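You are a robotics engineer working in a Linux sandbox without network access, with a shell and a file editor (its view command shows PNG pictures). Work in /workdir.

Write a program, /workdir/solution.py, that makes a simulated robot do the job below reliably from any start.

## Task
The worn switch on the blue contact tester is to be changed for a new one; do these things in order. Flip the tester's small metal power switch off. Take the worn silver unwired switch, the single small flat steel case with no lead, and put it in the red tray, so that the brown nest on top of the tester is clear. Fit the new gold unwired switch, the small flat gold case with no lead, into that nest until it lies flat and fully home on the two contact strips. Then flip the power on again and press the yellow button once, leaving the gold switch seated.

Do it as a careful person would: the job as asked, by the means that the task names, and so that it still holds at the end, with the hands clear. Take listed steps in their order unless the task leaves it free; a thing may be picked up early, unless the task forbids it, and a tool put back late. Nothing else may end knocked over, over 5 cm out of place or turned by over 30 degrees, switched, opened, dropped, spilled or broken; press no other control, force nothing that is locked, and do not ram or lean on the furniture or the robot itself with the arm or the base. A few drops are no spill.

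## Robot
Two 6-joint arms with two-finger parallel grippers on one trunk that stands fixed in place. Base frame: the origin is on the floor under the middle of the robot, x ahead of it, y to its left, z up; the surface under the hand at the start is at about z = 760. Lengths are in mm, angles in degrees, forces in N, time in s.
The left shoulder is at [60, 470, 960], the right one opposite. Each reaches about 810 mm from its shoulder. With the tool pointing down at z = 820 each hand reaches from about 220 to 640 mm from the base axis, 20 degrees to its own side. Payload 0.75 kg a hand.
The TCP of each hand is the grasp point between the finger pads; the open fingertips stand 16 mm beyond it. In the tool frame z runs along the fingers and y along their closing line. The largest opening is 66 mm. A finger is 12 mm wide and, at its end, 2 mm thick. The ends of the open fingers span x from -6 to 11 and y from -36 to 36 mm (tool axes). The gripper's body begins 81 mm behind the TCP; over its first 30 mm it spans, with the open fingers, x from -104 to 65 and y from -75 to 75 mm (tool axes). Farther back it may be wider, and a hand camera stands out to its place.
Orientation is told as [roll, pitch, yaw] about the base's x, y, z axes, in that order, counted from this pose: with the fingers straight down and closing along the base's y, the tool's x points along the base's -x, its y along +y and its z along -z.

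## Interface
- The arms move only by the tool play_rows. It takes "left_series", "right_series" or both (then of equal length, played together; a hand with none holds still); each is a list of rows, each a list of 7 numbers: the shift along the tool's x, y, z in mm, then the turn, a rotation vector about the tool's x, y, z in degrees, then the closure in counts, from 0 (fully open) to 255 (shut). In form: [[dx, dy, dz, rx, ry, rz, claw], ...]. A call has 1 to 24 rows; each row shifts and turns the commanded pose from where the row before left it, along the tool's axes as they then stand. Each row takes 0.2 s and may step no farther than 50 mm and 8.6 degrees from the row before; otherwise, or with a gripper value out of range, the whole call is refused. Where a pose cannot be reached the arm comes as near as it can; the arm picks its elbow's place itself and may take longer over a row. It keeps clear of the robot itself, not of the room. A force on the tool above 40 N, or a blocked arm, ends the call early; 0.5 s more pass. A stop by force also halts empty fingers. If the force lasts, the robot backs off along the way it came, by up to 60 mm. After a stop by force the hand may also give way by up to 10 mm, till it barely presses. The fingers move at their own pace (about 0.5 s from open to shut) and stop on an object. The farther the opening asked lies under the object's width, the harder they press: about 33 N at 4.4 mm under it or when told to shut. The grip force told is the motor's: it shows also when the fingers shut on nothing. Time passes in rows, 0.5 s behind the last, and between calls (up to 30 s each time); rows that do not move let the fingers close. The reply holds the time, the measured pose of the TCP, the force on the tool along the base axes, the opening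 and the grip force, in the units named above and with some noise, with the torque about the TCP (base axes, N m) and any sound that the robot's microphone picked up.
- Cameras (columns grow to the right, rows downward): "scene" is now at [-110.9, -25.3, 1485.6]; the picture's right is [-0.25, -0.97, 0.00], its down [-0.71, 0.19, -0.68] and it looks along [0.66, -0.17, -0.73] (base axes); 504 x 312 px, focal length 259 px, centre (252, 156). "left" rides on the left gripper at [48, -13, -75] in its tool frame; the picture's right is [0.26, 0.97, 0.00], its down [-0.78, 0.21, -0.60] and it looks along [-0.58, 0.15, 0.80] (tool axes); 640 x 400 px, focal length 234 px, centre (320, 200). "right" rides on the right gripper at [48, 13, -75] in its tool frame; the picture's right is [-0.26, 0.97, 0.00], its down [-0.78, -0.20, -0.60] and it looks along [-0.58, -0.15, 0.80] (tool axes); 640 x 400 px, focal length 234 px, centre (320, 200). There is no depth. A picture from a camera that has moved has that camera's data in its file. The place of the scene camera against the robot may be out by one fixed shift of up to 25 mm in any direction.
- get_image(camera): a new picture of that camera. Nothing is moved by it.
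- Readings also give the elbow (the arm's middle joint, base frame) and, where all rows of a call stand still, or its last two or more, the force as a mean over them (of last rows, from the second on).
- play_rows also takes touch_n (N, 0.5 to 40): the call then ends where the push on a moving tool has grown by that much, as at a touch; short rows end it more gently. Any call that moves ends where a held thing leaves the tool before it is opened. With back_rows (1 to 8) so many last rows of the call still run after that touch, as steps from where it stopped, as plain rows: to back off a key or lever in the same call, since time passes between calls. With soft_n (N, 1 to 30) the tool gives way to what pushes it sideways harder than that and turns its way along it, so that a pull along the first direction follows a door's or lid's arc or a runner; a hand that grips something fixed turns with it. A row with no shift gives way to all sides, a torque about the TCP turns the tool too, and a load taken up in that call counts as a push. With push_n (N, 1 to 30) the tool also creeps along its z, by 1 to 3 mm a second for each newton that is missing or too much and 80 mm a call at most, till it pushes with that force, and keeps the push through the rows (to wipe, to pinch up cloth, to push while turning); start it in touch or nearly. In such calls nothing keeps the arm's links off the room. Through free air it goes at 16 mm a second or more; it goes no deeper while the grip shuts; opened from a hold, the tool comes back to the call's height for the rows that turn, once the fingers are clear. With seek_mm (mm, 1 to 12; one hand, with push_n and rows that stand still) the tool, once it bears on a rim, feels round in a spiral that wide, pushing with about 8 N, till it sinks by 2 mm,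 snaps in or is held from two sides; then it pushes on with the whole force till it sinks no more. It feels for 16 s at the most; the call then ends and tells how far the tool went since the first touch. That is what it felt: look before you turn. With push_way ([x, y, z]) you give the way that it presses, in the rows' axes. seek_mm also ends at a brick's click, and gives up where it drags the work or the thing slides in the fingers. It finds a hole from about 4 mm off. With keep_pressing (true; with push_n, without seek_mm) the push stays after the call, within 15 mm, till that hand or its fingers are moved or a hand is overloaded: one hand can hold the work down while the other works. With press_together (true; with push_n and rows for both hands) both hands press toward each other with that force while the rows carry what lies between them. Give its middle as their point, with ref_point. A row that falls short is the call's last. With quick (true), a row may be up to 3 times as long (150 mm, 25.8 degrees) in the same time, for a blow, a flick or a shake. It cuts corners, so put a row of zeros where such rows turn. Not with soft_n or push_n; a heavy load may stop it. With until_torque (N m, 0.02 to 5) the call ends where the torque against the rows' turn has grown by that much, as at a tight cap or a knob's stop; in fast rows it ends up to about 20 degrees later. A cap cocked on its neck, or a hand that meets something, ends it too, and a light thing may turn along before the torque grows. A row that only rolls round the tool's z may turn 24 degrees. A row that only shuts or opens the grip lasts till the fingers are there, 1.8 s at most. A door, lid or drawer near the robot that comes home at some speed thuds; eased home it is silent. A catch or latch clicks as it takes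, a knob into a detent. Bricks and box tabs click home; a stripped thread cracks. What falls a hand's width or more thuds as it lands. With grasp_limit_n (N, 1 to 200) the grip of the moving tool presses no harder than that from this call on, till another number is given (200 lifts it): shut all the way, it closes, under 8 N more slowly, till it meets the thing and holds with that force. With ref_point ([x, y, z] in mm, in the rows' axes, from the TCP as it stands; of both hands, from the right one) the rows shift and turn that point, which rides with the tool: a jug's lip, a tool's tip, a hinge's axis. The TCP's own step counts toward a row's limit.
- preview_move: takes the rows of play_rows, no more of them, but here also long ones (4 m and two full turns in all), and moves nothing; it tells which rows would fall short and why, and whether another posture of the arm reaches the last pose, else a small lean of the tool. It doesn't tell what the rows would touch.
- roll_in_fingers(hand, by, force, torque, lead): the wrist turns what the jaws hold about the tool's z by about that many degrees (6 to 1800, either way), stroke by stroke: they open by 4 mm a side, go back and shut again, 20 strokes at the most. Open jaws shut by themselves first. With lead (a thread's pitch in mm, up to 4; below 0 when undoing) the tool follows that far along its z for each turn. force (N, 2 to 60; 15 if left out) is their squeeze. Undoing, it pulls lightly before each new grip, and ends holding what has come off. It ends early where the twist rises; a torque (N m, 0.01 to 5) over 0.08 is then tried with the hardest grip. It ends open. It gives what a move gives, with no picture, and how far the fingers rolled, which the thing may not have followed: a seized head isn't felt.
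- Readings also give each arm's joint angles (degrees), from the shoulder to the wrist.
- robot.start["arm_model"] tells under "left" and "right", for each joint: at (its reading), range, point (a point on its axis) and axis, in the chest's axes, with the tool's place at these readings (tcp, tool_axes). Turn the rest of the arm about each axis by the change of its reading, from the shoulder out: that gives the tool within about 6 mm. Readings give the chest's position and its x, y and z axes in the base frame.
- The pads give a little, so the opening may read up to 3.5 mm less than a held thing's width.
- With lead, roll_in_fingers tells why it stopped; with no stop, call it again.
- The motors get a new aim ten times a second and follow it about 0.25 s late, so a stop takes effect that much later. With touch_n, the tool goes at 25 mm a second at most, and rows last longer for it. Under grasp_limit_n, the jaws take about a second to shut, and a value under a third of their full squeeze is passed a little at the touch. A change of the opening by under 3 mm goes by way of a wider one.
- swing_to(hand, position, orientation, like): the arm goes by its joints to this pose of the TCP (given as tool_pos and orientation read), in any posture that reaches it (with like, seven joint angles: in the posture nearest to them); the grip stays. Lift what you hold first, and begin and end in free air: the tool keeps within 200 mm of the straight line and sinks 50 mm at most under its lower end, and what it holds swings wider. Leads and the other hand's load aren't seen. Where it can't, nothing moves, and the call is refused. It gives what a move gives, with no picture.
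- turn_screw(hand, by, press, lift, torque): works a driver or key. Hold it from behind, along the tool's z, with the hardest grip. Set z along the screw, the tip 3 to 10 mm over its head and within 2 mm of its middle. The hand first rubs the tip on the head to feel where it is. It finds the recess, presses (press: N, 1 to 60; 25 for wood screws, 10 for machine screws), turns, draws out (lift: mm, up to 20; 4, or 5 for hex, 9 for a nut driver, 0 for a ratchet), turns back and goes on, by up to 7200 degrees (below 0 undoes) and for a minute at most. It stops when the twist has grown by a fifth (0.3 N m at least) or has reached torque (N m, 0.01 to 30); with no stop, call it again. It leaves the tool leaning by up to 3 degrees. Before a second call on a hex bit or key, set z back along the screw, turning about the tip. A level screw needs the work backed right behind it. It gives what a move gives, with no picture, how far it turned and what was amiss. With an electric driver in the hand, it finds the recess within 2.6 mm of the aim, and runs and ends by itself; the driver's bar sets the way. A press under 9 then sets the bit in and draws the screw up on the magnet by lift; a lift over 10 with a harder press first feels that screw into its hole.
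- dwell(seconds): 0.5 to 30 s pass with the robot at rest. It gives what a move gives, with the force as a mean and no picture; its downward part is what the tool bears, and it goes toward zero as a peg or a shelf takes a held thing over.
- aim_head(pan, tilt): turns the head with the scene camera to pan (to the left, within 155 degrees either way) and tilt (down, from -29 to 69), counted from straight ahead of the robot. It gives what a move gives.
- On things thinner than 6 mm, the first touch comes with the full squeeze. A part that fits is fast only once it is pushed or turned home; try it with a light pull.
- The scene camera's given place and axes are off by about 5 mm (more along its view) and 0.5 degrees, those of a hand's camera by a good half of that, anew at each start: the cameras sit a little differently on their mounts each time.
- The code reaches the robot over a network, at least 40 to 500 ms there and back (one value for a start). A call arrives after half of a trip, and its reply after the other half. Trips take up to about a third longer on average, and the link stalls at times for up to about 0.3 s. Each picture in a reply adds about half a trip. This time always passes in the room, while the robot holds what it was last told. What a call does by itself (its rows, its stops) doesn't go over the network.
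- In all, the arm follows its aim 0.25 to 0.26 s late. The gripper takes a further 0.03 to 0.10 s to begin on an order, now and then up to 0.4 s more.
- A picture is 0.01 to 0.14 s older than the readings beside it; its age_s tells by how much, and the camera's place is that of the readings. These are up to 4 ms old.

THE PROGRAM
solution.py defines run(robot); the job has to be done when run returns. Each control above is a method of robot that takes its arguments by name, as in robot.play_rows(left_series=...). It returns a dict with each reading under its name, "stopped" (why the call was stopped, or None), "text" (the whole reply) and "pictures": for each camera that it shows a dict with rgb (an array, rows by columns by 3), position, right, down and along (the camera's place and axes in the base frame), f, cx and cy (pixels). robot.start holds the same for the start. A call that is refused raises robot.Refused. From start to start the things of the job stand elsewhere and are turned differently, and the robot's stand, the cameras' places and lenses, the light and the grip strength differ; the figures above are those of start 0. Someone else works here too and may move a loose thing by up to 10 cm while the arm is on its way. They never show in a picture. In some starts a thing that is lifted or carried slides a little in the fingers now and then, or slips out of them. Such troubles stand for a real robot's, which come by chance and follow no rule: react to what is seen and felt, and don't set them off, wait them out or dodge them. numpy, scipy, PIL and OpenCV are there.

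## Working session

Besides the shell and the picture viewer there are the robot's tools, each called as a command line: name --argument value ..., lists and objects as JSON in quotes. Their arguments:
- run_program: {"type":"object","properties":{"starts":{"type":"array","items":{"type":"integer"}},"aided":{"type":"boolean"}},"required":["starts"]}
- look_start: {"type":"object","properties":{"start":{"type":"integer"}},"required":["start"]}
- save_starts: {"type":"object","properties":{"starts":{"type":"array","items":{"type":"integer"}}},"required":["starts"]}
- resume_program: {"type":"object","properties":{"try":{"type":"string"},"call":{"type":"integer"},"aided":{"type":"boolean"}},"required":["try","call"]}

Start 0 reads:
clock: 0.0
left_tool_pos: [269.7, 106.4, 1063.7]
left_orientation: [0.7, 0.3, -0.1]
left_force: [-0.2, -1.8, -0.4]
left_torque: [0.0, -0.02, -0.01]
left_width: 66.0
left_grip_force: 0.1
left_joint angles: [60.0, 12.5, 0.0, 73.0, 0.0, 95.3, 59.9]
left_elbow: [122.0, 363.1, 1240.0]
right_tool_pos: [268.6, -109.1, 1064.7]
right_orientation: [-0.5, 0.2, 0.1]
right_force: [-0.5, -0.1, 0.7]
right_torque: [0.01, 0.02, -0.04]
right_width: 66.0
right_grip_force: 0.0
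right_joint angles: [60.0, 11.8, 0.0, 73.8, 0.0, 95.0, 59.8]
right_elbow: [119.8, -365.8, 1240.8]
chest position: [-0.0, -0.0, 959.9]
chest axes: [[1.0, 0.0, 0.0], [0.0, 1.0, 0.0], [0.0, 0.0, 1.0]]
head pan, tilt: [-14.8, 46.8]
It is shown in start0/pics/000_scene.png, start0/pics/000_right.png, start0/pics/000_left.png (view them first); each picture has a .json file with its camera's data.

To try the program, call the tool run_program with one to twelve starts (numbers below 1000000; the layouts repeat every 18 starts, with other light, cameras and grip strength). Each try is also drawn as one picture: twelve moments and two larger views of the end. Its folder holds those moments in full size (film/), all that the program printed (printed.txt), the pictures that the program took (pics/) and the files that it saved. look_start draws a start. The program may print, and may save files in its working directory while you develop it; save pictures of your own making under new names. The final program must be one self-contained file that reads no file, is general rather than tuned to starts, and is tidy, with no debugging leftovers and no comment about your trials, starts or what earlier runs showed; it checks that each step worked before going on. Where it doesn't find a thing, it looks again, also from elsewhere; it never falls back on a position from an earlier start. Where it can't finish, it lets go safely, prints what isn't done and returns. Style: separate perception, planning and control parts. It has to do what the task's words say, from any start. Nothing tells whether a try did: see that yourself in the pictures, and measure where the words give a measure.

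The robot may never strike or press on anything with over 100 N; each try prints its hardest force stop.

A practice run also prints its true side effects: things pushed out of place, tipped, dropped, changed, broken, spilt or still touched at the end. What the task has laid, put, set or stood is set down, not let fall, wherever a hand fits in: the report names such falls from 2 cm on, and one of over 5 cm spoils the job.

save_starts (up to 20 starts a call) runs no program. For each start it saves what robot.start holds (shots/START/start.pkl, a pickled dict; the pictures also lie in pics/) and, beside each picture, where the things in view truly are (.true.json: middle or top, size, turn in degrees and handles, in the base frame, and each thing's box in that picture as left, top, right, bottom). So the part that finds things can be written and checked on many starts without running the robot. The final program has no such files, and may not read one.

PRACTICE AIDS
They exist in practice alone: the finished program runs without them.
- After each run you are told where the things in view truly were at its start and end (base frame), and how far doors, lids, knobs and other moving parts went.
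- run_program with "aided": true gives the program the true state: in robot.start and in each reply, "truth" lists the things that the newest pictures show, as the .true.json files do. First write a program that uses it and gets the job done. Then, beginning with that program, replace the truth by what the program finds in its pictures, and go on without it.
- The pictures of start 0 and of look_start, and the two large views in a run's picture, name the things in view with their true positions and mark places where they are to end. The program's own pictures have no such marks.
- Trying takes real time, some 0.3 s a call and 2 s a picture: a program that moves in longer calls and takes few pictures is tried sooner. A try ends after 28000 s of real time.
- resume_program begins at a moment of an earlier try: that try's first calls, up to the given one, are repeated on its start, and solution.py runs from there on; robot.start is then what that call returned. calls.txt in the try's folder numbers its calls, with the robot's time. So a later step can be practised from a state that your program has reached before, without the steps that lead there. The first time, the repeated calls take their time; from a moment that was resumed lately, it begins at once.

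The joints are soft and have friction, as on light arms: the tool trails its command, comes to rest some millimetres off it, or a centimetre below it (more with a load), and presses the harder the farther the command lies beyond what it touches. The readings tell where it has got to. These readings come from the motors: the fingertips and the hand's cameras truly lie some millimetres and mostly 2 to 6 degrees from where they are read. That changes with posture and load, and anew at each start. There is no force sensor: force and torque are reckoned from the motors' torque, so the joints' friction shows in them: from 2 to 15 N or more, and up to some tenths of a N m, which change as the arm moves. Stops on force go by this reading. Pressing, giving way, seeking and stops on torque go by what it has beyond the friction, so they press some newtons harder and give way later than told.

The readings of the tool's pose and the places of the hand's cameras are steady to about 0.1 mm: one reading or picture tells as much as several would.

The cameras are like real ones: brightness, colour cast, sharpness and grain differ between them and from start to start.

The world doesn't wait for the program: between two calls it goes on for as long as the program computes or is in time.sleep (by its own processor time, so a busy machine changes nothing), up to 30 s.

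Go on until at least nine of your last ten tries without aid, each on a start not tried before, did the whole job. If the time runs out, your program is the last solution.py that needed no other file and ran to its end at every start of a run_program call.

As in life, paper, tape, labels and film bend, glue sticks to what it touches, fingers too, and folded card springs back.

```bash
cd /workdir; ls -laR . | head -50; cat start0/pics/*.json; nproc; free -g; python3 -c "import cv2, scipy, numpy; print(cv2.__version__, scipy.__version__, numpy.__version__)"
```

```text
.:
total 16
drwxr-xr-x  4 agent agent 4096 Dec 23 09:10 .
drwxr-xr-x 22 root  root  4096 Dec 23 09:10 ..
drwxr-xr-x  2 agent agent 4096 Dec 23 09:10 pics
drwxr-xr-x  3 agent agent 4096 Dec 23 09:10 start0

./pics:
total 8
drwxr-xr-x 2 agent agent 4096 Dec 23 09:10 .
drwxr-xr-x 4 agent agent 4096 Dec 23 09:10 ..

./start0:
total 12
drwxr-xr-x 3 agent agent 4096 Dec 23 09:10 .
drwxr-xr-x 4 agent agent 4096 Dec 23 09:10 ..
drwxr-xr-x 2 agent agent 4096 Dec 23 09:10 pics

./start0/pics:
total 968
drwxr-xr-x 2 agent agent   4096 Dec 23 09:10 .
drwxr-xr-x 3 agent agent   4096 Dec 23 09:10 ..
-rw-r--r-- 1 agent agent    195 Jan  1  1970 000_left.json
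-rw-r--r-- 1 agent agent 375748 Jan  1  1970 000_left.png
-rw-r--r-- 1 agent agent    197 Jan  1  1970 000_right.json
-rw-r--r-- 1 agent agent 322099 Jan  1  1970 000_right.png
-rw-r--r-- 1 agent agent    197 Jan  1  1970 000_scene.json
-rw-r--r-- 1 agent agent 267828 Jan  1  1970 000_scene.png
{"position": [221.6, 92.7, 1137.8], "right": [-0.2548, 0.9669, 0.0131], "down": [0.7789, 0.1972, 0.5954], "along": [0.5732, 0.1619, -0.8034], "f": 234.0, "cx": 320.0, "cy": 200.0, "age_s": 0.039}{"position": [221.8, -96.5, 1140.0], "right": [0.2532, 0.9674, -0.0093], "down": [0.7782, -0.198, 0.5959], "along": [0.5747, -0.1581, -0.8029], "f": 234.0, "cx": 320.0, "cy": 200.0, "age_s": 0.037}{"position": [-110.9, -25.3, 1485.6], "right": [-0.2548, -0.967, 0.0], "down": [-0.7052, 0.1858, -0.6843], "along": [0.6617, -0.1743, -0.7292], "f": 258.8, "cx": 252.0, "cy": 156.0, "age_s": 0.042}2
               total        used        free      shared  buff/cache   available
Mem:               3           0           3           0           0           3
Swap:              0           0           0
4.12.0 1.16.1 2.3.5
```

View /workdir/start0/pics/000_scene.png

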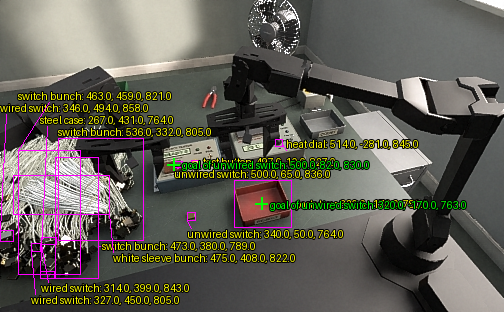

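View /workdir/start0/pics/000_right.png

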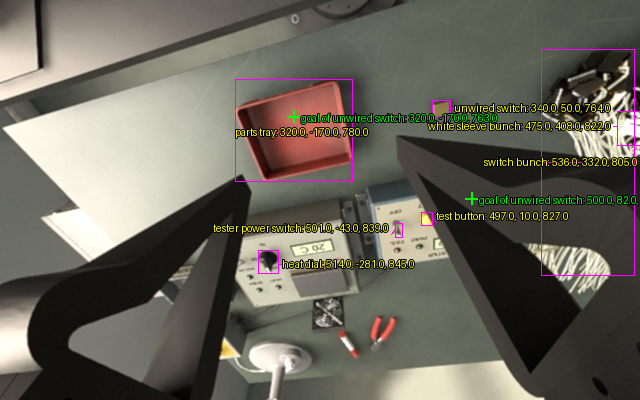

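View /workdir/start0/pics/000_left.png

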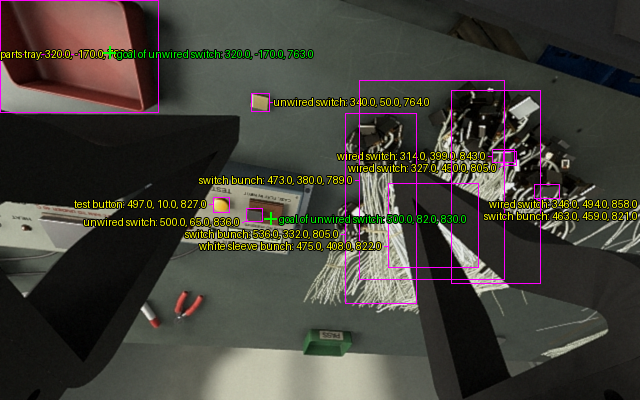

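save_starts --starts '[0,1,2,3,4,5,6,7,8,9,10,11,12,13,14,15,16,17]'

```text
shots/0: start.pkl, pics/000_scene.true.json, pics/000_right.true.json, pics/000_left.true.json
shots/1: start.pkl, pics/000_scene.true.json, pics/000_right.true.json, pics/000_left.true.json
shots/2: start.pkl, pics/000_scene.true.json, pics/000_right.true.json, pics/000_left.true.json
shots/3: start.pkl, pics/000_scene.true.json, pics/000_right.true.json, pics/000_left.true.json
shots/4: start.pkl, pics/000_scene.true.json, pics/000_right.true.json, pics/000_left.true.json
shots/5: start.pkl, pics/000_scene.true.json, pics/000_right.true.json, pics/000_left.true.json
shots/6: start.pkl, pics/000_scene.true.json, pics/000_right.true.json, pics/000_left.true.json
shots/7: start.pkl, pics/000_scene.true.json, pics/000_right.true.json, pics/000_left.true.json
shots/8: start.pkl, pics/000_scene.true.json, pics/000_right.true.json, pics/000_left.true.json
shots/9: start.pkl, pics/000_scene.true.json, pics/000_right.true.json, pics/000_left.true.json
shots/10: start.pkl, pics/000_scene.true.json, pics/000_right.true.json, pics/000_left.true.json
shots/11: start.pkl, pics/000_scene.true.json, pics/000_right.true.json, pics/000_left.true.json
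shots/12: start.pkl, pics/000_scene.true.json, pics/000_right.true.json, pics/000_left.true.json
shots/13: start.pkl, pics/000_scene.true.json, pics/000_right.true.json, pics/000_left.true.json
shots/14: start.pkl, pics/000_scene.true.json, pics/000_right.true.json, pics/000_left.true.json
shots/15: start.pkl, pics/000_scene.true.json, pics/000_right.true.json, pics/000_left.true.json
shots/16: start.pkl, pics/000_scene.true.json, pics/000_right.true.json, pics/000_left.true.json
shots/17: start.pkl, pics/000_scene.true.json, pics/000_right.true.json, pics/000_left.true.json
```

```bash
cd /workdir; ls shots/0 shots/0/pics; cat shots/0/pics/000_scene.true.json; echo; cat shots/0/pics/000_left.true.json; echo; python3 -c "
import pickle
d=pickle.load(open('shots/0/start.pkl','rb'))
for k,v in d.items():
    if k=='pictures':
        for c,p in v.items(): print(c,{a:(b if a!='rgb' else b.shape) for a,b in p.items()})
    else: print(k,repr(v))
"
```

```text
shots/0:
pics
start.pkl

shots/0/pics:
000_left.json
000_left.png
000_left.true.json
000_right.json
000_right.png
000_right.true.json
000_scene.json
000_scene.png
000_scene.true.json
{"time_s": 0.0, "things": [{"name": "tester power switch", "centre": [501.0, -43.0, 839.0], "handles": [[503.0, -43.0, 845.0]], "moves": "turns", "axis": [0.0, 1.0, 0.0], "pivot": [497.0, -43.0, 826.0], "now": 18.0, "shut_open": [-18.0, 18.0]}, {"name": "unwired switch", "centre": [500.0, 65.0, 836.0], "size": [24.0, 19.0, 8.0], "yaw": -90.0, "tilt": 0, "foot_top_z": [832.0, 840.0], "box": [174, 161, 182, 167]}, {"name": "red parts tray", "top": [320.0, -170.0, 763.0], "size": [136.0, 106.0], "yaw": -90.0}, {"name": "unwired switch", "centre": [340.0, 50.0, 764.0], "size": [24.0, 19.0, 8.0], "yaw": -90.0, "tilt": 0, "foot_top_z": [760.0,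 768.0], "box": [187, 212, 195, 220]}, {"name": "tester nest", "top": [500.0, 82.0, 830.0], "size": [30.0, 25.0], "yaw": -90.0}, {"name": "test button", "centre": [497.0, 10.0, 827.0], "moves": "slides", "axis": [0.0, 0.0, -1.0], "now": -0.0, "shut_open": [0.0, 4.0], "box": [191, 160, 199, 167]}, {"name": "parts tray", "centre": [320.0, -170.0, 780.0], "size": [150.0, 120.0, 40.0], "yaw": -90.0, "tilt": 0, "foot_top_z": [760.0, 800.0], "box": [234, 180, 291, 227]}, {"name": "wired switch", "centre": [314.0, 399.0, 843.0], "size": [24.0, 19.0, 8.0], "yaw": -47.0, "tilt": 47, "foot_top_z": [830.0, 855.0], "box": [41, 237, 56, 244]}, {"name": "heat dial", "centre": [514.0, -281.0, 845.0], "handles": [[514.0, -281.0, 850.0]], "moves": "turns", "axis": [0.0, 0.0, -1.0], "pivot": [514.0, -281.0, 835.0], "now": 0.0, "shut_open": [0.0, 180.0], "box": [275, 139, 282, 146]}, {"name": "switch bunch", "centre": [473.0, 380.0, 789.0], "size": [142.0, 464.0, 58.0], "yaw": -90.0, "tilt": 0, "foot_top_z": [759.0, 818.0], "box": [55, 157, 98, 278]}, {"name": "switch bunch", "centre": [536.0, 332.0, 805.0], "size": [283.0, 448.0, 92.0], "yaw": -90.0, "tilt": 2, "foot_top_z": [751.0, 860.0], "box": [58, 138, 143, 240]}, {"name": "white sleeve bunch", "centre": [475.0, 408.0, 822.0], "size": [249.0, 170.0, 58.0], "yaw": -87.0, "tilt": 2, "foot_top_z": [790.0, 854.0], "box": [13, 175, 109, 214]}, {"name": "wired switch", "centre": [327.0, 450.0, 805.0], "size": [24.0, 19.0, 8.0], "yaw": -159.0, "tilt": 91, "foot_top_z": [790.0, 821.0], "box": [31, 243, 40, 251]}, {"name": "steel case", "centre": [267.0, 431.0, 764.0], "size": [24.0, 19.0, 8.0], "yaw": -110.0, "tilt": 0, "foot_top_z": [760.0, 768.0], "box": [40, 271, 54, 278]}, {"name": "wired switch", "centre": [346.0, 494.0, 858.0], "size":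 [24.0, 19.0, 8.0], "yaw": -72.0, "tilt": 6, "foot_top_z": [853.0, 864.0], "box": [0, 230, 13, 241]}, {"name": "switch bunch", "centre": [463.0, 459.0, 821.0], "size": [245.0, 458.0, 62.0], "yaw": -90.0, "tilt": 4, "foot_top_z": [773.0, 869.0], "box": [18, 150, 80, 274]}]}
{"time_s": 0.0, "things": [{"name": "tester power switch", "centre": [501.0, -43.0, 839.0], "handles": [[503.0, -43.0, 845.0]], "moves": "turns", "axis": [0.0, 1.0, 0.0], "pivot": [497.0, -43.0, 826.0], "now": 18.0, "shut_open": [-18.0, 18.0]}, {"name": "unwired switch", "centre": [500.0, 65.0, 836.0], "size": [24.0, 19.0, 8.0], "yaw": -90.0, "tilt": 0, "foot_top_z": [832.0, 840.0], "box": [246, 208, 262, 221]}, {"name": "red parts tray", "top": [320.0, -170.0, 763.0], "size": [136.0, 106.0], "yaw": -90.0}, {"name": "unwired switch", "centre": [340.0, 50.0, 764.0], "size": [24.0, 19.0, 8.0], "yaw": -90.0, "tilt": 0, "foot_top_z": [760.0, 768.0], "box": [251, 93, 269, 111]}, {"name": "tester nest", "top": [500.0, 82.0, 830.0], "size": [30.0, 25.0], "yaw": -90.0}, {"name": "test button", "centre": [497.0, 10.0, 827.0], "moves": "slides", "axis": [0.0, 0.0, -1.0], "now": -0.0, "shut_open": [0.0, 4.0], "box": [213, 197, 229, 212]}, {"name": "parts tray", "centre": [320.0, -170.0, 780.0], "size": [150.0, 120.0, 40.0], "yaw": -90.0, "tilt": 0, "foot_top_z": [760.0, 800.0], "box": [0, 0, 158, 112]}, {"name": "wired switch", "centre": [314.0, 399.0, 843.0], "size": [24.0, 19.0, 8.0], "yaw": -47.0, "tilt": 47, "foot_top_z": [830.0, 855.0], "box": [492, 149, 514, 162]}, {"name": "heat dial", "centre": [514.0, -281.0, 845.0], "handles": [[514.0, -281.0, 850.0]], "moves": "turns", "axis": [0.0, 0.0, -1.0], "pivot": [514.0, -281.0, 835.0], "now": 0.0, "shut_open": [0.0, 180.0]}, {"name": "switch bunch", "centre": [473.0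, 380.0, 789.0], "size": [142.0, 464.0, 58.0], "yaw": -90.0, "tilt": 0, "foot_top_z": [759.0, 818.0], "box": [359, 80, 504, 279]}, {"name": "switch bunch", "centre": [536.0, 332.0, 805.0], "size": [283.0, 448.0, 92.0], "yaw": -90.0, "tilt": 2, "foot_top_z": [751.0, 860.0], "box": [345, 113, 416, 303]}, {"name": "white sleeve bunch", "centre": [475.0, 408.0, 822.0], "size": [249.0, 170.0, 58.0], "yaw": -87.0, "tilt": 2, "foot_top_z": [790.0, 854.0], "box": [388, 183, 478, 267]}, {"name": "wired switch", "centre": [327.0, 450.0, 805.0], "size": [24.0, 19.0, 8.0], "yaw": -159.0, "tilt": 91, "foot_top_z": [790.0, 821.0], "box": [503, 151, 516, 165]}, {"name": "steel case", "centre": [267.0, 431.0, 764.0], "size": [24.0, 19.0, 8.0], "yaw": -110.0, "tilt": 0, "foot_top_z": [760.0, 768.0]}, {"name": "wired switch", "centre": [346.0, 494.0, 858.0], "size": [24.0, 19.0, 8.0], "yaw": -72.0, "tilt": 6, "foot_top_z": [853.0, 864.0], "box": [534, 184, 559, 198]}, {"name": "switch bunch", "centre": [463.0, 459.0, 821.0], "size": [245.0, 458.0, 62.0], "yaw": -90.0, "tilt": 4, "foot_top_z": [773.0, 869.0], "box": [451, 90, 540, 283]}]}
stopped None
text 'clock: 0.0\nleft_tool_pos: [269.7, 106.4, 1063.7]\nleft_orientation: [0.7, 0.3, -0.1]\nleft_force: [-0.2, -1.8, -0.4]\nleft_torque: [0.0, -0.02, -0.01]\nleft_width: 66.0\nleft_grip_force: 0.1\nleft_joint angles: [60.0, 12.5, 0.0, 73.0, 0.0, 95.3, 59.9]\nleft_elbow: [122.0, 363.1, 1240.0]\nright_tool_pos: [268.6, -109.1, 1064.7]\nright_orientation: [-0.5, 0.2, 0.1]\nright_force: [-0.5, -0.1, 0.7]\nright_torque: [0.01, 0.02, -0.04]\nright_width: 66.0\nright_grip_force: 0.0\nright_joint angles: [60.0, 11.8, 0.0, 73.8, 0.0, 95.0, 59.8]\nright_elbow: [119.8, -365.8, 1240.8]\nchest position: [-0.0, -0.0, 959.9]\nchest axes: [[1.0, 0.0, 0.0],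 [0.0, 1.0, 0.0], [0.0, 0.0, 1.0]]\nhead pan, tilt: [-14.8, 46.8]'
clock 0.0
left_tool_pos [269.7, 106.4, 1063.7]
left_orientation [0.7, 0.3, -0.1]
left_force [-0.2, -1.8, -0.4]
left_torque [0.0, -0.02, -0.01]
left_width 66.0
left_grip_force 0.1
left_joint angles [60.0, 12.5, 0.0, 73.0, 0.0, 95.3, 59.9]
left_elbow [122.0, 363.1, 1240.0]
right_tool_pos [268.6, -109.1, 1064.7]
right_orientation [-0.5, 0.2, 0.1]
right_force [-0.5, -0.1, 0.7]
right_torque [0.01, 0.02, -0.04]
right_width 66.0
right_grip_force 0.0
right_joint angles [60.0, 11.8, 0.0, 73.8, 0.0, 95.0, 59.8]
right_elbow [119.8, -365.8, 1240.8]
chest position [-0.0, -0.0, 959.9]
chest axes [[1.0, 0.0, 0.0], [0.0, 1.0, 0.0], [0.0, 0.0, 1.0]]
head pan, tilt [-14.8, 46.8]
scene {'position': array([-110.9,  -25.3, 1485.6]), 'right': array([-0.2548, -0.967 ,  0.    ]), 'down': array([-0.7052,  0.1858, -0.6843]), 'along': array([ 0.6617, -0.1743, -0.7292]), 'f': 258.8, 'cx': 252.0, 'cy': 156.0, 'age_s': 0.042, 'rgb': (312, 504, 3)}
right {'position': array([ 221.8,  -96.5, 1140. ]), 'right': array([ 0.2532,  0.9674, -0.0093]), 'down': array([ 0.7782, -0.198 ,  0.5959]), 'along': array([ 0.5747, -0.1581, -0.8029]), 'f': 234.0, 'cx': 320.0, 'cy': 200.0, 'age_s': 0.037, 'rgb': (400, 640, 3)}
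left {'position': array([ 221.6,   92.7, 1137.8]), 'right': array([-0.2548,  0.9669,  0.0131]), 'down': array([0.7789, 0.1972, 0.5954]), 'along': array([ 0.5732,  0.1619, -0.8034]), 'f': 234.0, 'cx': 320.0, 'cy': 200.0, 'age_s': 0.039, 'rgb': (400, 640, 3)}
arm_model {'left': {'at': [60.03, 12.53, 0.0, 72.95, -0.03, 95.28, 59.9], 'range': [[-175.0, 175.0], [-104.0, 70.0], [0.0, 0.0], [2.0, 178.0], [-175.0, 175.0], [-105.0, 126.0], [-175.0, 175.0]], 'point': [[60.0, 470.0, -48.0], [60.0, 470.0, 0.0], [60.0, 470.0, 0.0], [121.6, 363.3, 279.9], [221.2, 190.5, 295.7], [271.0, 104.2, 303.6], [270.3, 105.4, 198.8]], 'axis': [[0.0, 0.0, -1.0], [0.8663, 0.4996, 0.0], [0.0, 0.0, 0.0], [0.8663, 0.4996, 0.0], [-0.498, 0.8636, -0.0788], [0.8663, 0.4996, 0.0005], [0.0063, -0.0118, 0.9999]], 'slides': [False, False, False, False, False, False, False], 'tcp': [269.8, 106.5, 103.8], 'tool_axes': [[-1.0, 0.0014, 0.0055], [0.0015, 0.9999, 0.0118], [-0.0055, 0.0118, -0.9999]]}, 'right': {'at': [59.98, 11.83, 0.0, 73.75, -0.03, 95.01, 59.79], 'range': [[-175.0, 175.0], [-104.0, 70.0], [0.0, 0.0], [2.0, 178.0], [-175.0, 175.0], [-105.0, 126.0], [-175.0, 175.0]], 'point': [[60.0, -470.0, -48.1], [60.0, -470.0, 0.0], [60.0, -470.0, 0.0], [119.9, -366.3, 281.4], [219.7, -193.6, 296.8], [269.6, -107.3, 304.5], [269.1, -108.2, 199.8]], 'axis': [[0.0, 0.0, 1.0], [-0.8659, 0.5003, 0.0], [0.0, 0.0, 0.0], [-0.8659, 0.5003, 0.0], [0.4988, 0.8633, 0.077], [-0.8658, 0.5003, -0.0005], [-0.0048, -0.0093, -0.9999]], 'slides': [False, False, False, False, False, False, False], 'tcp': [268.7, -109.1, 104.8], 'tool_axes': [[-1.0, -0.0025, 0.0041], [-0.0025, 1.0, -0.0093], [-0.004, -0.0093, -0.9999]]}}
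```

```bash
cd /workdir; mkdir -p dev; cat > dev/summ.py <<'E'
import json,pickle,sys
for s in range(18):
    d=pickle.load(open(f'shots/{s}/start.pkl','rb'))
    T={}
    for c in ['scene','left','right']:
        for t in json.load(open(f'shots/{s}/pics/000_{c}.true.json'))['things']:
            k=(t['name'],tuple(t.get('centre',t.get('top'))))
            T[k]=t
    print('---',s,d['left_tool_pos'],d['right_tool_pos'],d['head pan, tilt'],d['chest position'],d['pictures']['scene']['position'],d['pictures']['scene']['f'],d['pictures']['left']['f'],d['pictures']['right']['f'])
    for (n,c),t in sorted(T.items()):
        if n in('tester power switch','unwired switch','tester nest','test button','parts tray','steel case','heat dial'):
            print('   ',n,c,t.get('yaw',''),t.get('axis',''),t.get('pivot',''),t.get('now',''),t.get('size',''))
E
python3 dev/summ.py
```

```text
--- 0 [269.7, 106.4, 1063.7] [268.6, -109.1, 1064.7] [-14.8, 46.8] [-0.0, -0.0, 959.9] [-110.9  -25.3 1485.6] 258.8 234.0 234.0
    heat dial (514.0, -281.0, 845.0)  [0.0, 0.0, -1.0] [514.0, -281.0, 835.0] 0.0 
    parts tray (320.0, -170.0, 780.0) -90.0    [150.0, 120.0, 40.0]
    steel case (267.0, 431.0, 764.0) -110.0    [24.0, 19.0, 8.0]
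    test button (497.0, 10.0, 827.0)  [0.0, 0.0, -1.0]  -0.0 
    tester nest (500.0, 82.0, 830.0) -90.0    [30.0, 25.0]
    tester power switch (501.0, -43.0, 839.0)  [0.0, 1.0, 0.0] [497.0, -43.0, 826.0] 18.0 
    unwired switch (340.0, 50.0, 764.0) -90.0    [24.0, 19.0, 8.0]
    unwired switch (500.0, 65.0, 836.0) -90.0    [24.0, 19.0, 8.0]
--- 1 [281.4, 69.5, 1063.8] [296.9, -192.3, 1117.0] [-31.2, 44.3] [0.0, 0.1, 960.0] [-119.5  -53.  1490.1] 241.6 234.0 234.0
    heat dial (514.0, -331.0, 845.0)  [0.0, 0.0, -1.0] [514.0, -331.0, 835.0] 0.0 
    parts tray (320.0, -220.0, 780.0) -90.0    [150.0, 120.0, 40.0]
    test button (497.0, -40.0, 827.0)  [0.0, 0.0, -1.0]  -0.0 
    tester nest (500.0, 32.0, 830.0) -90.0    [30.0, 25.0]
    unwired switch (340.0, 0.0, 764.0) -90.0    [24.0, 19.0, 8.0]
    unwired switch (500.0, 15.0, 836.0) -90.0    [24.0, 19.0, 8.0]
--- 2 [261.1, 127.3, 1087.3] [277.3, -84.9, 1063.1] [-14.5, 45.6] [-0.0, -0.0, 960.1] [-109.3  -25.1 1487.9] 207.5 234.0 234.0
    heat dial (514.0, -231.0, 845.0)  [0.0, 0.0, -1.0] [514.0, -231.0, 835.0] 0.0 
    parts tray (320.0, -120.0, 780.0) -90.0    [150.0, 120.0, 40.0]
    test button (497.0, 60.0, 827.0)  [0.0, 0.0, -1.0]  -0.0 
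    tester nest (500.0, 132.0, 830.0) -90.0    [30.0, 25.0]
    tester power switch (501.0, 7.0, 839.0)  [0.0, 1.0, 0.0] [497.0, 7.0, 826.0] 18.0 
    unwired switch (340.0, 100.0, 764.0) -90.0    [24.0, 19.0, 8.0]
    unwired switch (500.0, 115.0, 836.0) -90.0    [24.0, 19.0, 8.0]
--- 3 [369.9, 369.6, 1065.5] [289.7, -15.3, 1062.7] [33.0, 62.2] [-0.1, -0.1, 960.0] [-142.2   42.2 1461.8] 192.9 234.0 234.0
    heat dial (514.0, -131.0, 845.0)  [0.0, 0.0, -1.0] [514.0, -131.0, 835.0] 0.0 
    parts tray (320.0, -20.0, 780.0) -90.0    [150.0, 120.0, 40.0]
    test button (497.0, 160.0, 827.0)  [0.0, 0.0, -1.0]  -0.0 
    tester nest (500.0, 232.0, 830.0) -90.0    [30.0, 25.0]
    tester power switch (501.0, 107.0, 839.0)  [0.0, 1.0, 0.0] [497.0, 107.0, 826.0] 18.0 
    unwired switch (340.0, 200.0, 764.0) -90.0    [24.0, 19.0, 8.0]
--- 4 [310.3, 281.4, 1143.8] [287.8, -38.3, 1062.7] [-8.5, 55.1] [0.0, 0.1, 960.0] [-119.7  -13.1 1472. ] 222.5 234.0 234.0
    heat dial (564.0, -131.0, 845.0)  [0.0, 0.0, -1.0] [564.0, -131.0, 835.0] 0.0 
    parts tray (418.0, 73.0, 780.0) 126.0    [150.0, 120.0, 40.0]
    test button (547.0, 160.0, 827.0)  [0.0, 0.0, -1.0]  -0.0 
    tester nest (550.0, 232.0, 830.0) -90.0    [30.0, 25.0]
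    unwired switch (322.0, 285.0, 764.0) 101.0    [24.0, 19.0, 8.0]
    unwired switch (562.0, 239.0, 836.0) -125.0    [24.0, 19.0, 8.0]
--- 5 [356.1, 220.0, 1064.8] [283.2, -62.2, 1062.9] [-0.8, 58.6] [0.1, 0.2, 959.9] [-1.2400e+02 -1.1000e+00  1.4668e+03] 191.3 234.0 234.0
    heat dial (514.0, -181.0, 845.0)  [0.0, 0.0, -1.0] [514.0, -181.0, 835.0] 0.0 
    parts tray (320.0, -70.0, 780.0) -90.0    [150.0, 120.0, 40.0]
    test button (497.0, 110.0, 827.0)  [0.0, 0.0, -1.0]  -0.0 
    tester nest (500.0, 182.0, 830.0) -90.0    [30.0, 25.0]
    tester power switch (501.0, 57.0, 839.0)  [0.0, 1.0, 0.0] [497.0, 57.0, 826.0] 18.0 
    unwired switch (340.0, 150.0, 764.0) -90.0    [24.0, 19.0, 8.0]
    unwired switch (500.0, 165.0, 836.0) -90.0    [24.0, 19.0, 8.0]
--- 6 [277.3, 85.9, 1102.5] [324.5, -142.0, 1064.0] [-13.9, 47.3] [-0.1, 0.3, 960.0] [-111.2  -23.8 1484.8] 258.1 234.0 234.0
    heat dial (514.0, -331.0, 845.0)  [0.0, 0.0, -1.0] [514.0, -331.0, 835.0] 0.0 
    parts tray (361.0, -174.0, 780.0) -114.0    [150.0, 120.0, 40.0]
    test button (497.0, -40.0, 827.0)  [0.0, 0.0, -1.0]  -0.0 
    tester nest (500.0, 32.0, 830.0) -90.0    [30.0, 25.0]
    tester power switch (501.0, -93.0, 839.0)  [0.0, 1.0, 0.0] [497.0, -93.0, 826.0] 18.0 
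    unwired switch (263.0, -16.0, 764.0) 167.0    [24.0, 19.0, 8.0]
    unwired switch (511.0, 37.0, 836.0) -70.0    [24.0, 19.0, 8.0]
--- 7 [355.4, 220.8, 1064.8] [274.4, -93.5, 1063.5] [-12.6, 52.9] [-0.0, -0.0, 960.0] [-117.9  -20.  1475.4] 249.9 234.0 234.0
    heat dial (514.0, -231.0, 845.0)  [0.0, 0.0, -1.0] [514.0, -231.0, 835.0] 0.0 
    parts tray (320.0, -120.0, 780.0) -90.0    [150.0, 120.0, 40.0]
    test button (497.0, 60.0, 827.0)  [0.0, 0.0, -1.0]  -0.0 
    tester nest (500.0, 132.0, 830.0) -90.0    [30.0, 25.0]
    tester power switch (501.0, 7.0, 839.0)  [0.0, 1.0, 0.0] [497.0, 7.0, 826.0] 18.0 
    unwired switch (340.0, 100.0, 764.0) -90.0    [24.0, 19.0, 8.0]
    unwired switch (500.0, 115.0, 836.0) -90.0    [24.0, 19.0, 8.0]
--- 8 [281.3, 70.9, 1063.2] [258.6, -131.0, 1105.2] [-1.1, 52.5] [-0.1, -0.0, 960.0] [-115.    -1.8 1476.2] 237.6 234.0 234.0
    heat dial (564.0, -281.0, 845.0)  [0.0, 0.0, -1.0] [564.0, -281.0, 835.0] 0.0 
    parts tray (418.0, -228.0, 780.0) 160.0    [150.0, 120.0, 40.0]
    test button (547.0, 10.0, 827.0)  [0.0, 0.0, -1.0]  -0.0 
    tester nest (550.0, 82.0, 830.0) -90.0    [30.0, 25.0]
    tester power switch (551.0, -43.0, 839.0)  [0.0, 1.0, 0.0] [547.0, -43.0, 826.0] 18.0 
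    unwired switch (369.0, -80.0, 764.0) 137.0    [24.0, 19.0, 8.0]
    unwired switch (554.0, 70.0, 836.0) -45.0    [24.0, 19.0, 8.0]
--- 9 [301.8, 185.2, 1128.4] [354.4, -684.1, 1050.3] [5.1, 57.3] [-0.2, 0.2, 960.0] [-122.3    7.6 1468.7] 205.0 234.0 234.0
    parts tray (625.0, -470.0, 780.0) -90.0    [150.0, 120.0, 40.0]
    test button (497.0, 60.0, 827.0)  [0.0, 0.0, -1.0]  -0.0 
    tester nest (500.0, 132.0, 830.0) -90.0    [30.0, 25.0]
    unwired switch (350.0, 210.0, 764.0) -74.0    [24.0, 19.0, 8.0]
    unwired switch (493.0, 144.0, 836.0) -168.0    [24.0, 19.0, 8.0]
--- 10 [309.9, 172.2, 1064.5] [270.6, -103.9, 1064.8] [5.6, 48.7] [0.0, -0.0, 960.2] [-110.5    9.4 1482.4] 244.5 234.0 234.0
    heat dial (514.0, -231.0, 845.0)  [0.0, 0.0, -1.0] [514.0, -231.0, 835.0] 0.0 
    parts tray (320.0, -120.0, 780.0) -90.0    [150.0, 120.0, 40.0]
    test button (497.0, 60.0, 827.0)  [0.0, 0.0, -1.0]  -0.0 
    tester nest (500.0, 132.0, 830.0) -90.0    [30.0, 25.0]
    unwired switch (340.0, 100.0, 764.0) -90.0    [24.0, 19.0, 8.0]
    unwired switch (500.0, 115.0, 836.0) -90.0    [24.0, 19.0, 8.0]
--- 11 [316.0, 161.3, 1064.4] [270.0, -105.7, 1064.5] [0.2, 40.4] [-0.1, 0.0, 960.0] [-1.0050e+02  4.0000e-01  1.4973e+03] 205.9 234.0 234.0
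    heat dial (564.0, -231.0, 845.0)  [0.0, 0.0, -1.0] [564.0, -231.0, 835.0] 0.0 
    parts tray (370.0, -120.0, 780.0) -90.0    [150.0, 120.0, 40.0]
    steel case (317.0, 481.0, 764.0) -110.0    [24.0, 19.0, 8.0]
    test button (547.0, 60.0, 827.0)  [0.0, 0.0, -1.0]  -0.0 
    tester nest (550.0, 132.0, 830.0) -90.0    [30.0, 25.0]
    tester power switch (551.0, 7.0, 839.0)  [0.0, 1.0, 0.0] [547.0, 7.0, 826.0] 18.0 
    unwired switch (390.0, 100.0, 764.0) -90.0    [24.0, 19.0, 8.0]
    unwired switch (550.0, 115.0, 836.0) -90.0    [24.0, 19.0, 8.0]
--- 12 [315.3, 161.0, 1064.7] [282.7, -63.7, 1063.4] [-5.5, 52.0] [-0.1, -0.0, 960.0] [-114.8   -8.9 1477. ] 194.4 234.0 234.0
    heat dial (514.0, -231.0, 845.0)  [0.0, 0.0, -1.0] [514.0, -231.0, 835.0] 0.0 
    parts tray (320.0, -120.0, 780.0) -90.0    [150.0, 120.0, 40.0]
    test button (497.0, 60.0, 827.0)  [0.0, 0.0, -1.0]  -0.0 
    tester nest (500.0, 132.0, 830.0) -90.0    [30.0, 25.0]
    tester power switch (501.0, 7.0, 839.0)  [0.0, 1.0, 0.0] [497.0, 7.0, 826.0] 18.0 
    unwired switch (340.0, 100.0, 764.0) -90.0    [24.0, 19.0, 8.0]
    unwired switch (500.0, 115.0, 836.0) -90.0    [24.0, 19.0, 8.0]
--- 13 [333.0, 292.2, 1097.9] [287.3, -40.2, 1087.0] [1.7, 48.3] [-0.1, 0.1, 960.1] [-109.6    2.8 1483.1] 211.5 234.0 234.0
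    heat dial (514.0, -131.0, 845.0)  [0.0, 0.0, -1.0] [514.0, -131.0, 835.0] 0.0 
    parts tray (359.0, -132.0, 780.0) -82.0    [150.0, 120.0, 40.0]
    test button (497.0, 160.0, 827.0)  [0.0, 0.0, -1.0]  -0.0 
    tester nest (500.0, 232.0, 830.0) -90.0    [30.0, 25.0]
    unwired switch (376.0, 145.0, 764.0) 113.0    [24.0, 19.0, 8.0]
    unwired switch (500.0, 215.0, 836.0) -90.0    [24.0, 19.0, 8.0]
--- 14 [317.1, 158.1, 1064.1] [274.0, -96.1, 1106.0] [9.2, 55.1] [0.1, 0.0, 960.1] [-119.8   14.1 1472.1] 211.1 234.0 234.0
    heat dial (514.0, -231.0, 845.0)  [0.0, 0.0, -1.0] [514.0, -231.0, 835.0] 0.0 
    parts tray (320.0, -120.0, 780.0) -90.0    [150.0, 120.0, 40.0]
    test button (497.0, 60.0, 827.0)  [0.0, 0.0, -1.0]  -0.0 
    tester nest (500.0, 132.0, 830.0) -90.0    [30.0, 25.0]
    tester power switch (501.0, 7.0, 839.0)  [0.0, 1.0, 0.0] [497.0, 7.0, 826.0] 18.0 
    unwired switch (340.0, 100.0, 764.0) -90.0    [24.0, 19.0, 8.0]
    unwired switch (500.0, 115.0, 836.0) -90.0    [24.0, 19.0, 8.0]
--- 15 [273.1, 97.8, 1063.2] [323.1, -721.7, 1049.5] [-27.4, 47.8] [-0.1, -0.0, 960.0] [-120.   -45.2 1483.8] 228.2 234.0 234.0
    parts tray (370.0, -170.0, 780.0) -90.0    [150.0, 120.0, 40.0]
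    steel case (317.0, 431.0, 764.0) -110.0    [24.0, 19.0, 8.0]
    test button (547.0, 10.0, 827.0)  [0.0, 0.0, -1.0]  -0.0 
    tester nest (550.0, 82.0, 830.0) -90.0    [30.0, 25.0]
    unwired switch (390.0, 50.0, 764.0) -90.0    [24.0, 19.0, 8.0]
    unwired switch (550.0, 65.0, 836.0) -90.0    [24.0, 19.0, 8.0]
--- 16 [271.8, 101.2, 1096.0] [322.4, -145.8, 1063.7] [-7.5, 52.0] [-0.1, 0.1, 959.9] [-115.1  -12.1 1477.1] 216.0 234.0 234.0
    heat dial (514.0, -281.0, 845.0)  [0.0, 0.0, -1.0] [514.0, -281.0, 835.0] 0.0 
    parts tray (356.0, -97.0, 780.0) 64.0    [150.0, 120.0, 40.0]
    test button (497.0, 10.0, 827.0)  [0.0, 0.0, -1.0]  -0.0 
    tester nest (500.0, 82.0, 830.0) -90.0    [30.0, 25.0]
    tester power switch (501.0, -43.0, 839.0)  [0.0, 1.0, 0.0] [497.0, -43.0, 826.0] 18.0 
    unwired switch (280.0, 42.0, 764.0) -171.0    [24.0, 19.0, 8.0]
    unwired switch (505.0, 97.0, 836.0) 62.0    [24.0, 19.0, 8.0]
--- 17 [325.1, 140.4, 1064.1] [307.8, -175.2, 1113.8] [-8.1, 41.7] [-0.1, 0.1, 960.1] [-102.9  -14.7 1494.7] 215.2 234.0 234.0
    heat dial (514.0, -331.0, 845.0)  [0.0, 0.0, -1.0] [514.0, -331.0, 835.0] 0.0 
    parts tray (353.0, -190.0, 780.0) 159.0    [150.0, 120.0, 40.0]
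    steel case (267.0, 381.0, 764.0) -110.0    [24.0, 19.0, 8.0]
    tester nest (500.0, 32.0, 830.0) -90.0    [30.0, 25.0]
    tester power switch (501.0, -93.0, 839.0)  [0.0, 1.0, 0.0] [497.0, -93.0, 826.0] 18.0 
    unwired switch (354.0, 53.0, 764.0) -107.0    [24.0, 19.0, 8.0]
    unwired switch (495.0, 33.0, 835.0) 8.0    [24.0, 19.0, 8.0]
```

```bash
cd /workdir; cat > dev/mont.py <<'E'
import pickle,numpy as np,cv2
ims=[pickle.load(open(f'shots/{s}/start.pkl','rb'))['pictures']['scene']['rgb'] for s in range(18)]
for k in range(2):
    rows=[np.hstack(ims[k*9+r*3:k*9+r*3+3]) for r in range(3)]
    cv2.imwrite(f'dev/scene_m{k}.png',np.vstack(rows)[...,::-1])
E
python3 dev/mont.py
```

```text
(no output)
```

View /workdir/dev/scene_m0.png

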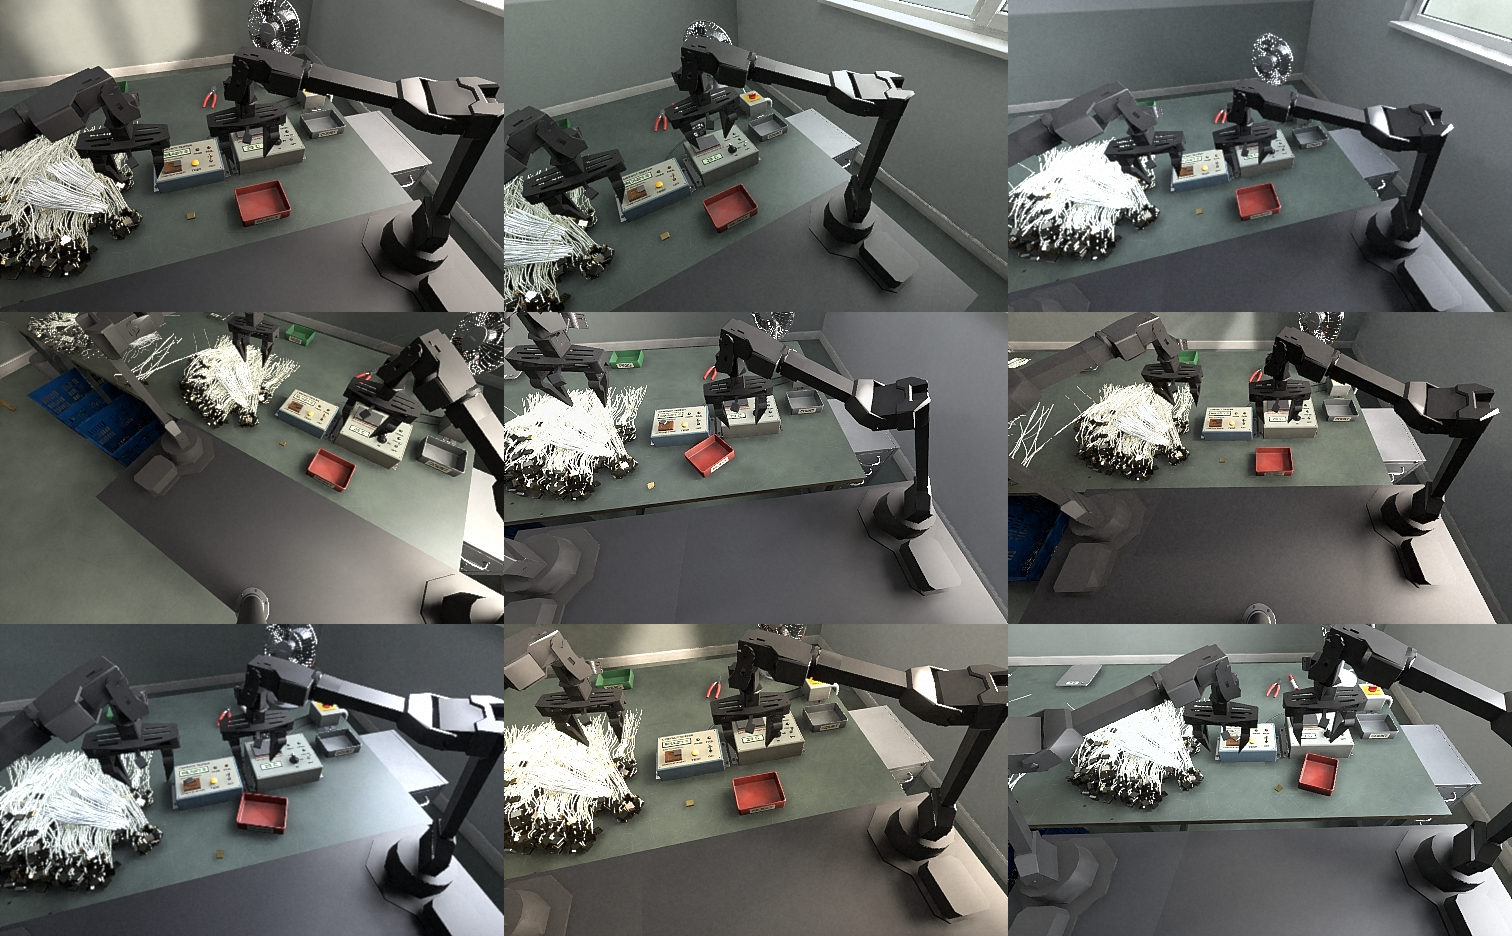

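View /workdir/dev/scene_m1.png

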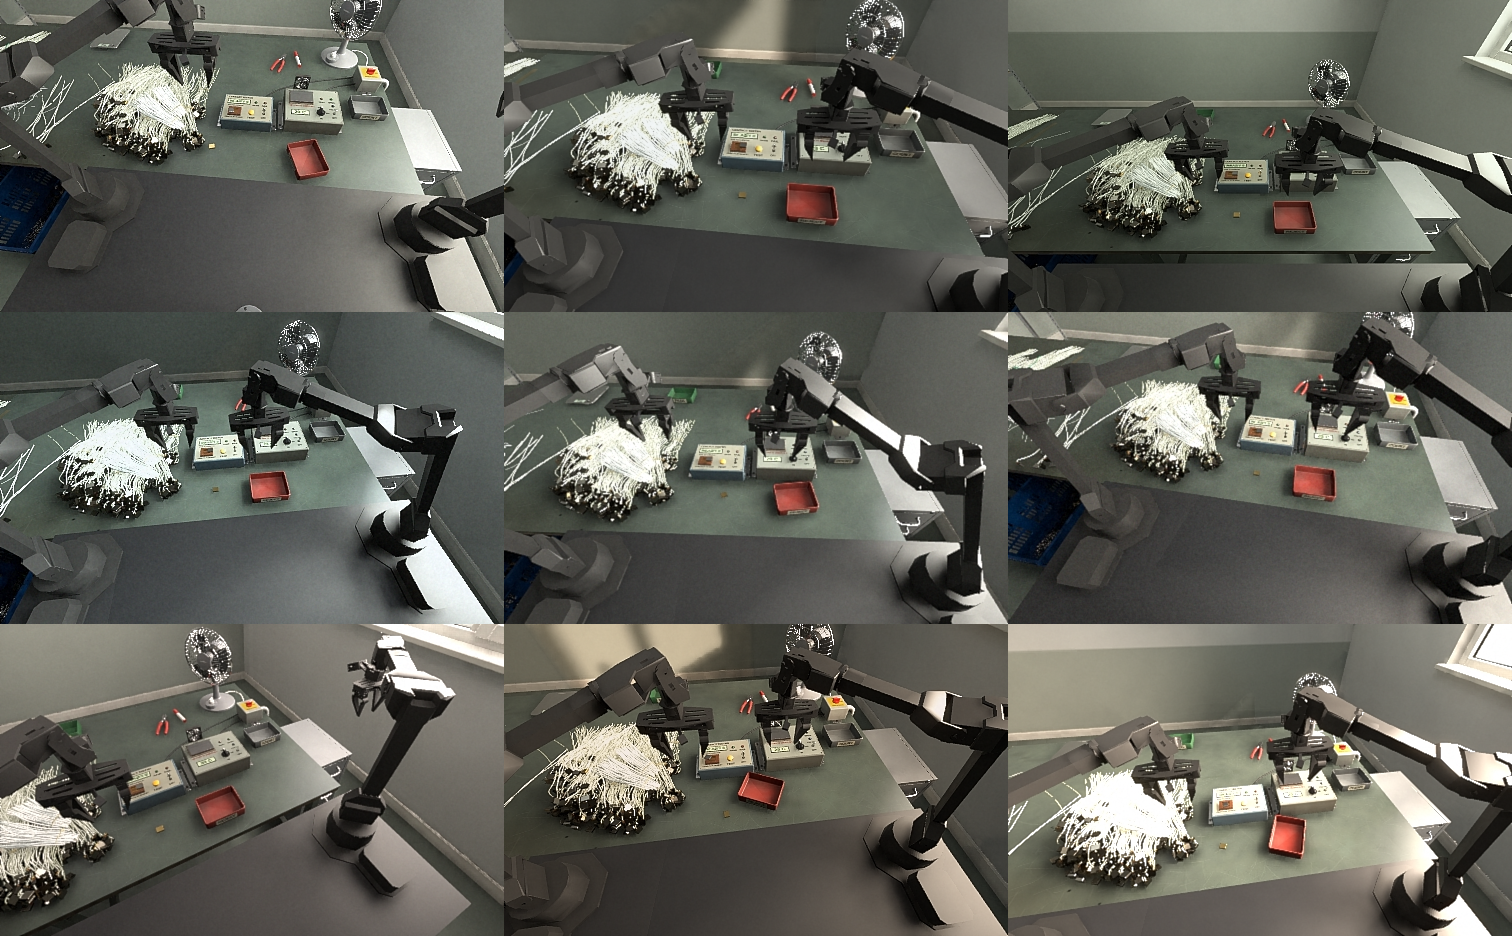

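look_start --start 9

```text
clock: 0.0
left_tool_pos: [301.8, 185.2, 1128.4]
left_orientation: [0.5, 0.4, 0.0]
left_force: [-0.1, 0.6, -0.3]
left_torque: [-0.01, 0.02, 0.01]
left_width: 65.9
left_grip_force: 0.0
left_joint angles: [49.6, 4.9, 0.0, 70.7, 0.0, 105.0, 49.6]
left_elbow: [114.9, 405.1, 1254.1]
right_tool_pos: [354.4, -684.1, 1050.3]
right_orientation: [1.2, 1.7, -0.1]
right_force: [0.3, -0.2, 0.1]
right_torque: [0.01, 0.04, 0.0]
right_width: 65.9
right_grip_force: 0.0
right_joint angles: [-36.0, 2.3, 0.0, 89.1, -0.1, 90.7, -35.9]
right_elbow: [118.0, -512.1, 1256.8]
chest position: [-0.2, 0.2, 960.0]
chest axes: [[1.0, -0.0002, 0.0], [0.0002, 1.0, 0.0], [0.0, 0.0, 1.0]]
head pan, tilt: [5.1, 57.3]
pictures: runs/002_start9/pics/000_scene.png, runs/002_start9/pics/000_right.png, runs/002_start9/pics/000_left.png
```

```bash
cd /workdir; python3 - <<'E'
import json
for c in ['scene','left','right']:
    for t in json.load(open(f'shots/9/pics/000_{c}.true.json'))['things']:
        print(c,t['name'],t.get('centre',t.get('top')),t.get('size'),t.get('yaw'))
E
cat > dev/base.py <<'E'
import numpy as np, pickle, time, json
from scipy.spatial.transform import Rotation as Rot
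R0=np.diag([-1.,1.,-1.])
def rpy2R(o): return Rot.from_euler('xyz',o,degrees=True).as_matrix()@R0
def R2rpy(R): return Rot.from_matrix(R@R0.T).as_euler('xyz',degrees=True)
def pose(r,h): return np.array(r[h+'_tool_pos'],float),rpy2R(r[h+'_orientation'])
def rows_between(p0,Ra,p1,Rb,claw,step=40,turn=7):
    rv=Rot.from_matrix(Ra.T@Rb).as_rotvec()
    n=max(1,int(np.ceil(max(np.linalg.norm(p1-p0)/step,np.degrees(np.linalg.norm(rv))/turn))))
    rows=[];R=Ra
    for i in range(n):
        rows.append([*(R.T@(p1-p0)/n),*np.degrees(rv/n),claw]); R=R@Rot.from_rotvec(rv/n).as_matrix()
    return [[float(v) for v in r] for r in rows]
def show(r,h,tag=''):
    print(tag,'t',r['clock'],r[h+'_tool_pos'],r[h+'_orientation'],'F',r[h+'_force'],'w',r[h+'_width'],r[h+'_grip_force'],'q',r[h+'_joint angles'],'stop',r['stopped'],list(r.get('pictures',{}).keys()))
E
cat dev/base.py > solution.py; cat >> solution.py <<'E'
def run(robot):
    r=robot.start; h='left'
    log=[]
    cp,cR=pose(r,h)
    def go(p,o,claw=0):
        nonlocal cp,cR,r
        p=np.array(p,float);R=rpy2R(o)
        rows=rows_between(cp,cR,p,R,claw)
        r=robot.play_rows(left_series=rows); cp,cR=p,R
        show(r,h,f'go {p} {o}')
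        log.append(r)
    def pic():
        q=robot.get_image(camera='left'); log.append(q); show(q,h,'pic')
    go([400,100,1000],[0,0,0]); print(r['text']); print(r.keys())
    pic(); print(log[-1]['text'])
    r=robot.play_rows(left_series=[[0,0,0,0,0,0,0]]); show(r,h,'still')
    r=robot.play_rows(left_series=[[0,0,0,0,0,0,0]]); show(r,h,'still')
    go([480,82,930],[0,-15,0])
    go([495,82,880],[0,-15,0])
    go([495,82,865],[0,-15,0],255)
    go([470,20,900],[0,-30,0],0)
    print(robot.preview_move(left_series=[[0,-200,0,0,0,0,0]])['text'])
    pickle.dump(log,open('log.pkl','wb'))
E
```

```text
scene unwired switch [493.0, 144.0, 836.0] [24.0, 19.0, 8.0] -168.0
scene red parts tray [314.0, -175.0, 763.0] [136.0, 106.0] 17.0
scene unwired switch [350.0, 210.0, 764.0] [24.0, 19.0, 8.0] -74.0
scene tester nest [500.0, 132.0, 830.0] [30.0, 25.0] -90.0
scene test button [497.0, 60.0, 827.0] None None
scene wired switch [314.0, 449.0, 843.0] [24.0, 19.0, 8.0] -47.0
scene white sleeve bunch [475.0, 458.0, 822.0] [249.0, 170.0, 58.0] -87.0
scene switch bunch [473.0, 430.0, 789.0] [142.0, 464.0, 58.0] -90.0
scene switch bunch [536.0, 382.0, 805.0] [283.0, 448.0, 92.0] -90.0
scene parts tray [625.0, -470.0, 780.0] [150.0, 120.0, 40.0] -90.0
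left unwired switch [493.0, 144.0, 836.0] [24.0, 19.0, 8.0] -168.0
left red parts tray [314.0, -175.0, 763.0] [136.0, 106.0] 17.0
left unwired switch [350.0, 210.0, 764.0] [24.0, 19.0, 8.0] -74.0
left tester nest [500.0, 132.0, 830.0] [30.0, 25.0] -90.0
left test button [497.0, 60.0, 827.0] None None
left wired switch [314.0, 449.0, 843.0] [24.0, 19.0, 8.0] -47.0
left white sleeve bunch [475.0, 458.0, 822.0] [249.0, 170.0, 58.0] -87.0
left switch bunch [473.0, 430.0, 789.0] [142.0, 464.0, 58.0] -90.0
left switch bunch [536.0, 382.0, 805.0] [283.0, 448.0, 92.0] -90.0
left parts tray [625.0, -470.0, 780.0] [150.0, 120.0, 40.0] -90.0
right unwired switch [493.0, 144.0, 836.0] [24.0, 19.0, 8.0] -168.0
right red parts tray [314.0, -175.0, 763.0] [136.0, 106.0] 17.0
right unwired switch [350.0, 210.0, 764.0] [24.0, 19.0, 8.0] -74.0
right tester nest [500.0, 132.0, 830.0] [30.0, 25.0] -90.0
right test button [497.0, 60.0, 827.0] None None
right wired switch [314.0, 449.0, 843.0] [24.0, 19.0, 8.0] -47.0
right white sleeve bunch [475.0, 458.0, 822.0] [249.0, 170.0, 58.0] -87.0
right switch bunch [473.0, 430.0, 789.0] [142.0, 464.0, 58.0] -90.0
right switch bunch [536.0, 382.0, 805.0] [283.0, 448.0, 92.0] -90.0
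right parts tray [625.0, -470.0, 780.0] [150.0, 120.0, 40.0] -90.0
```

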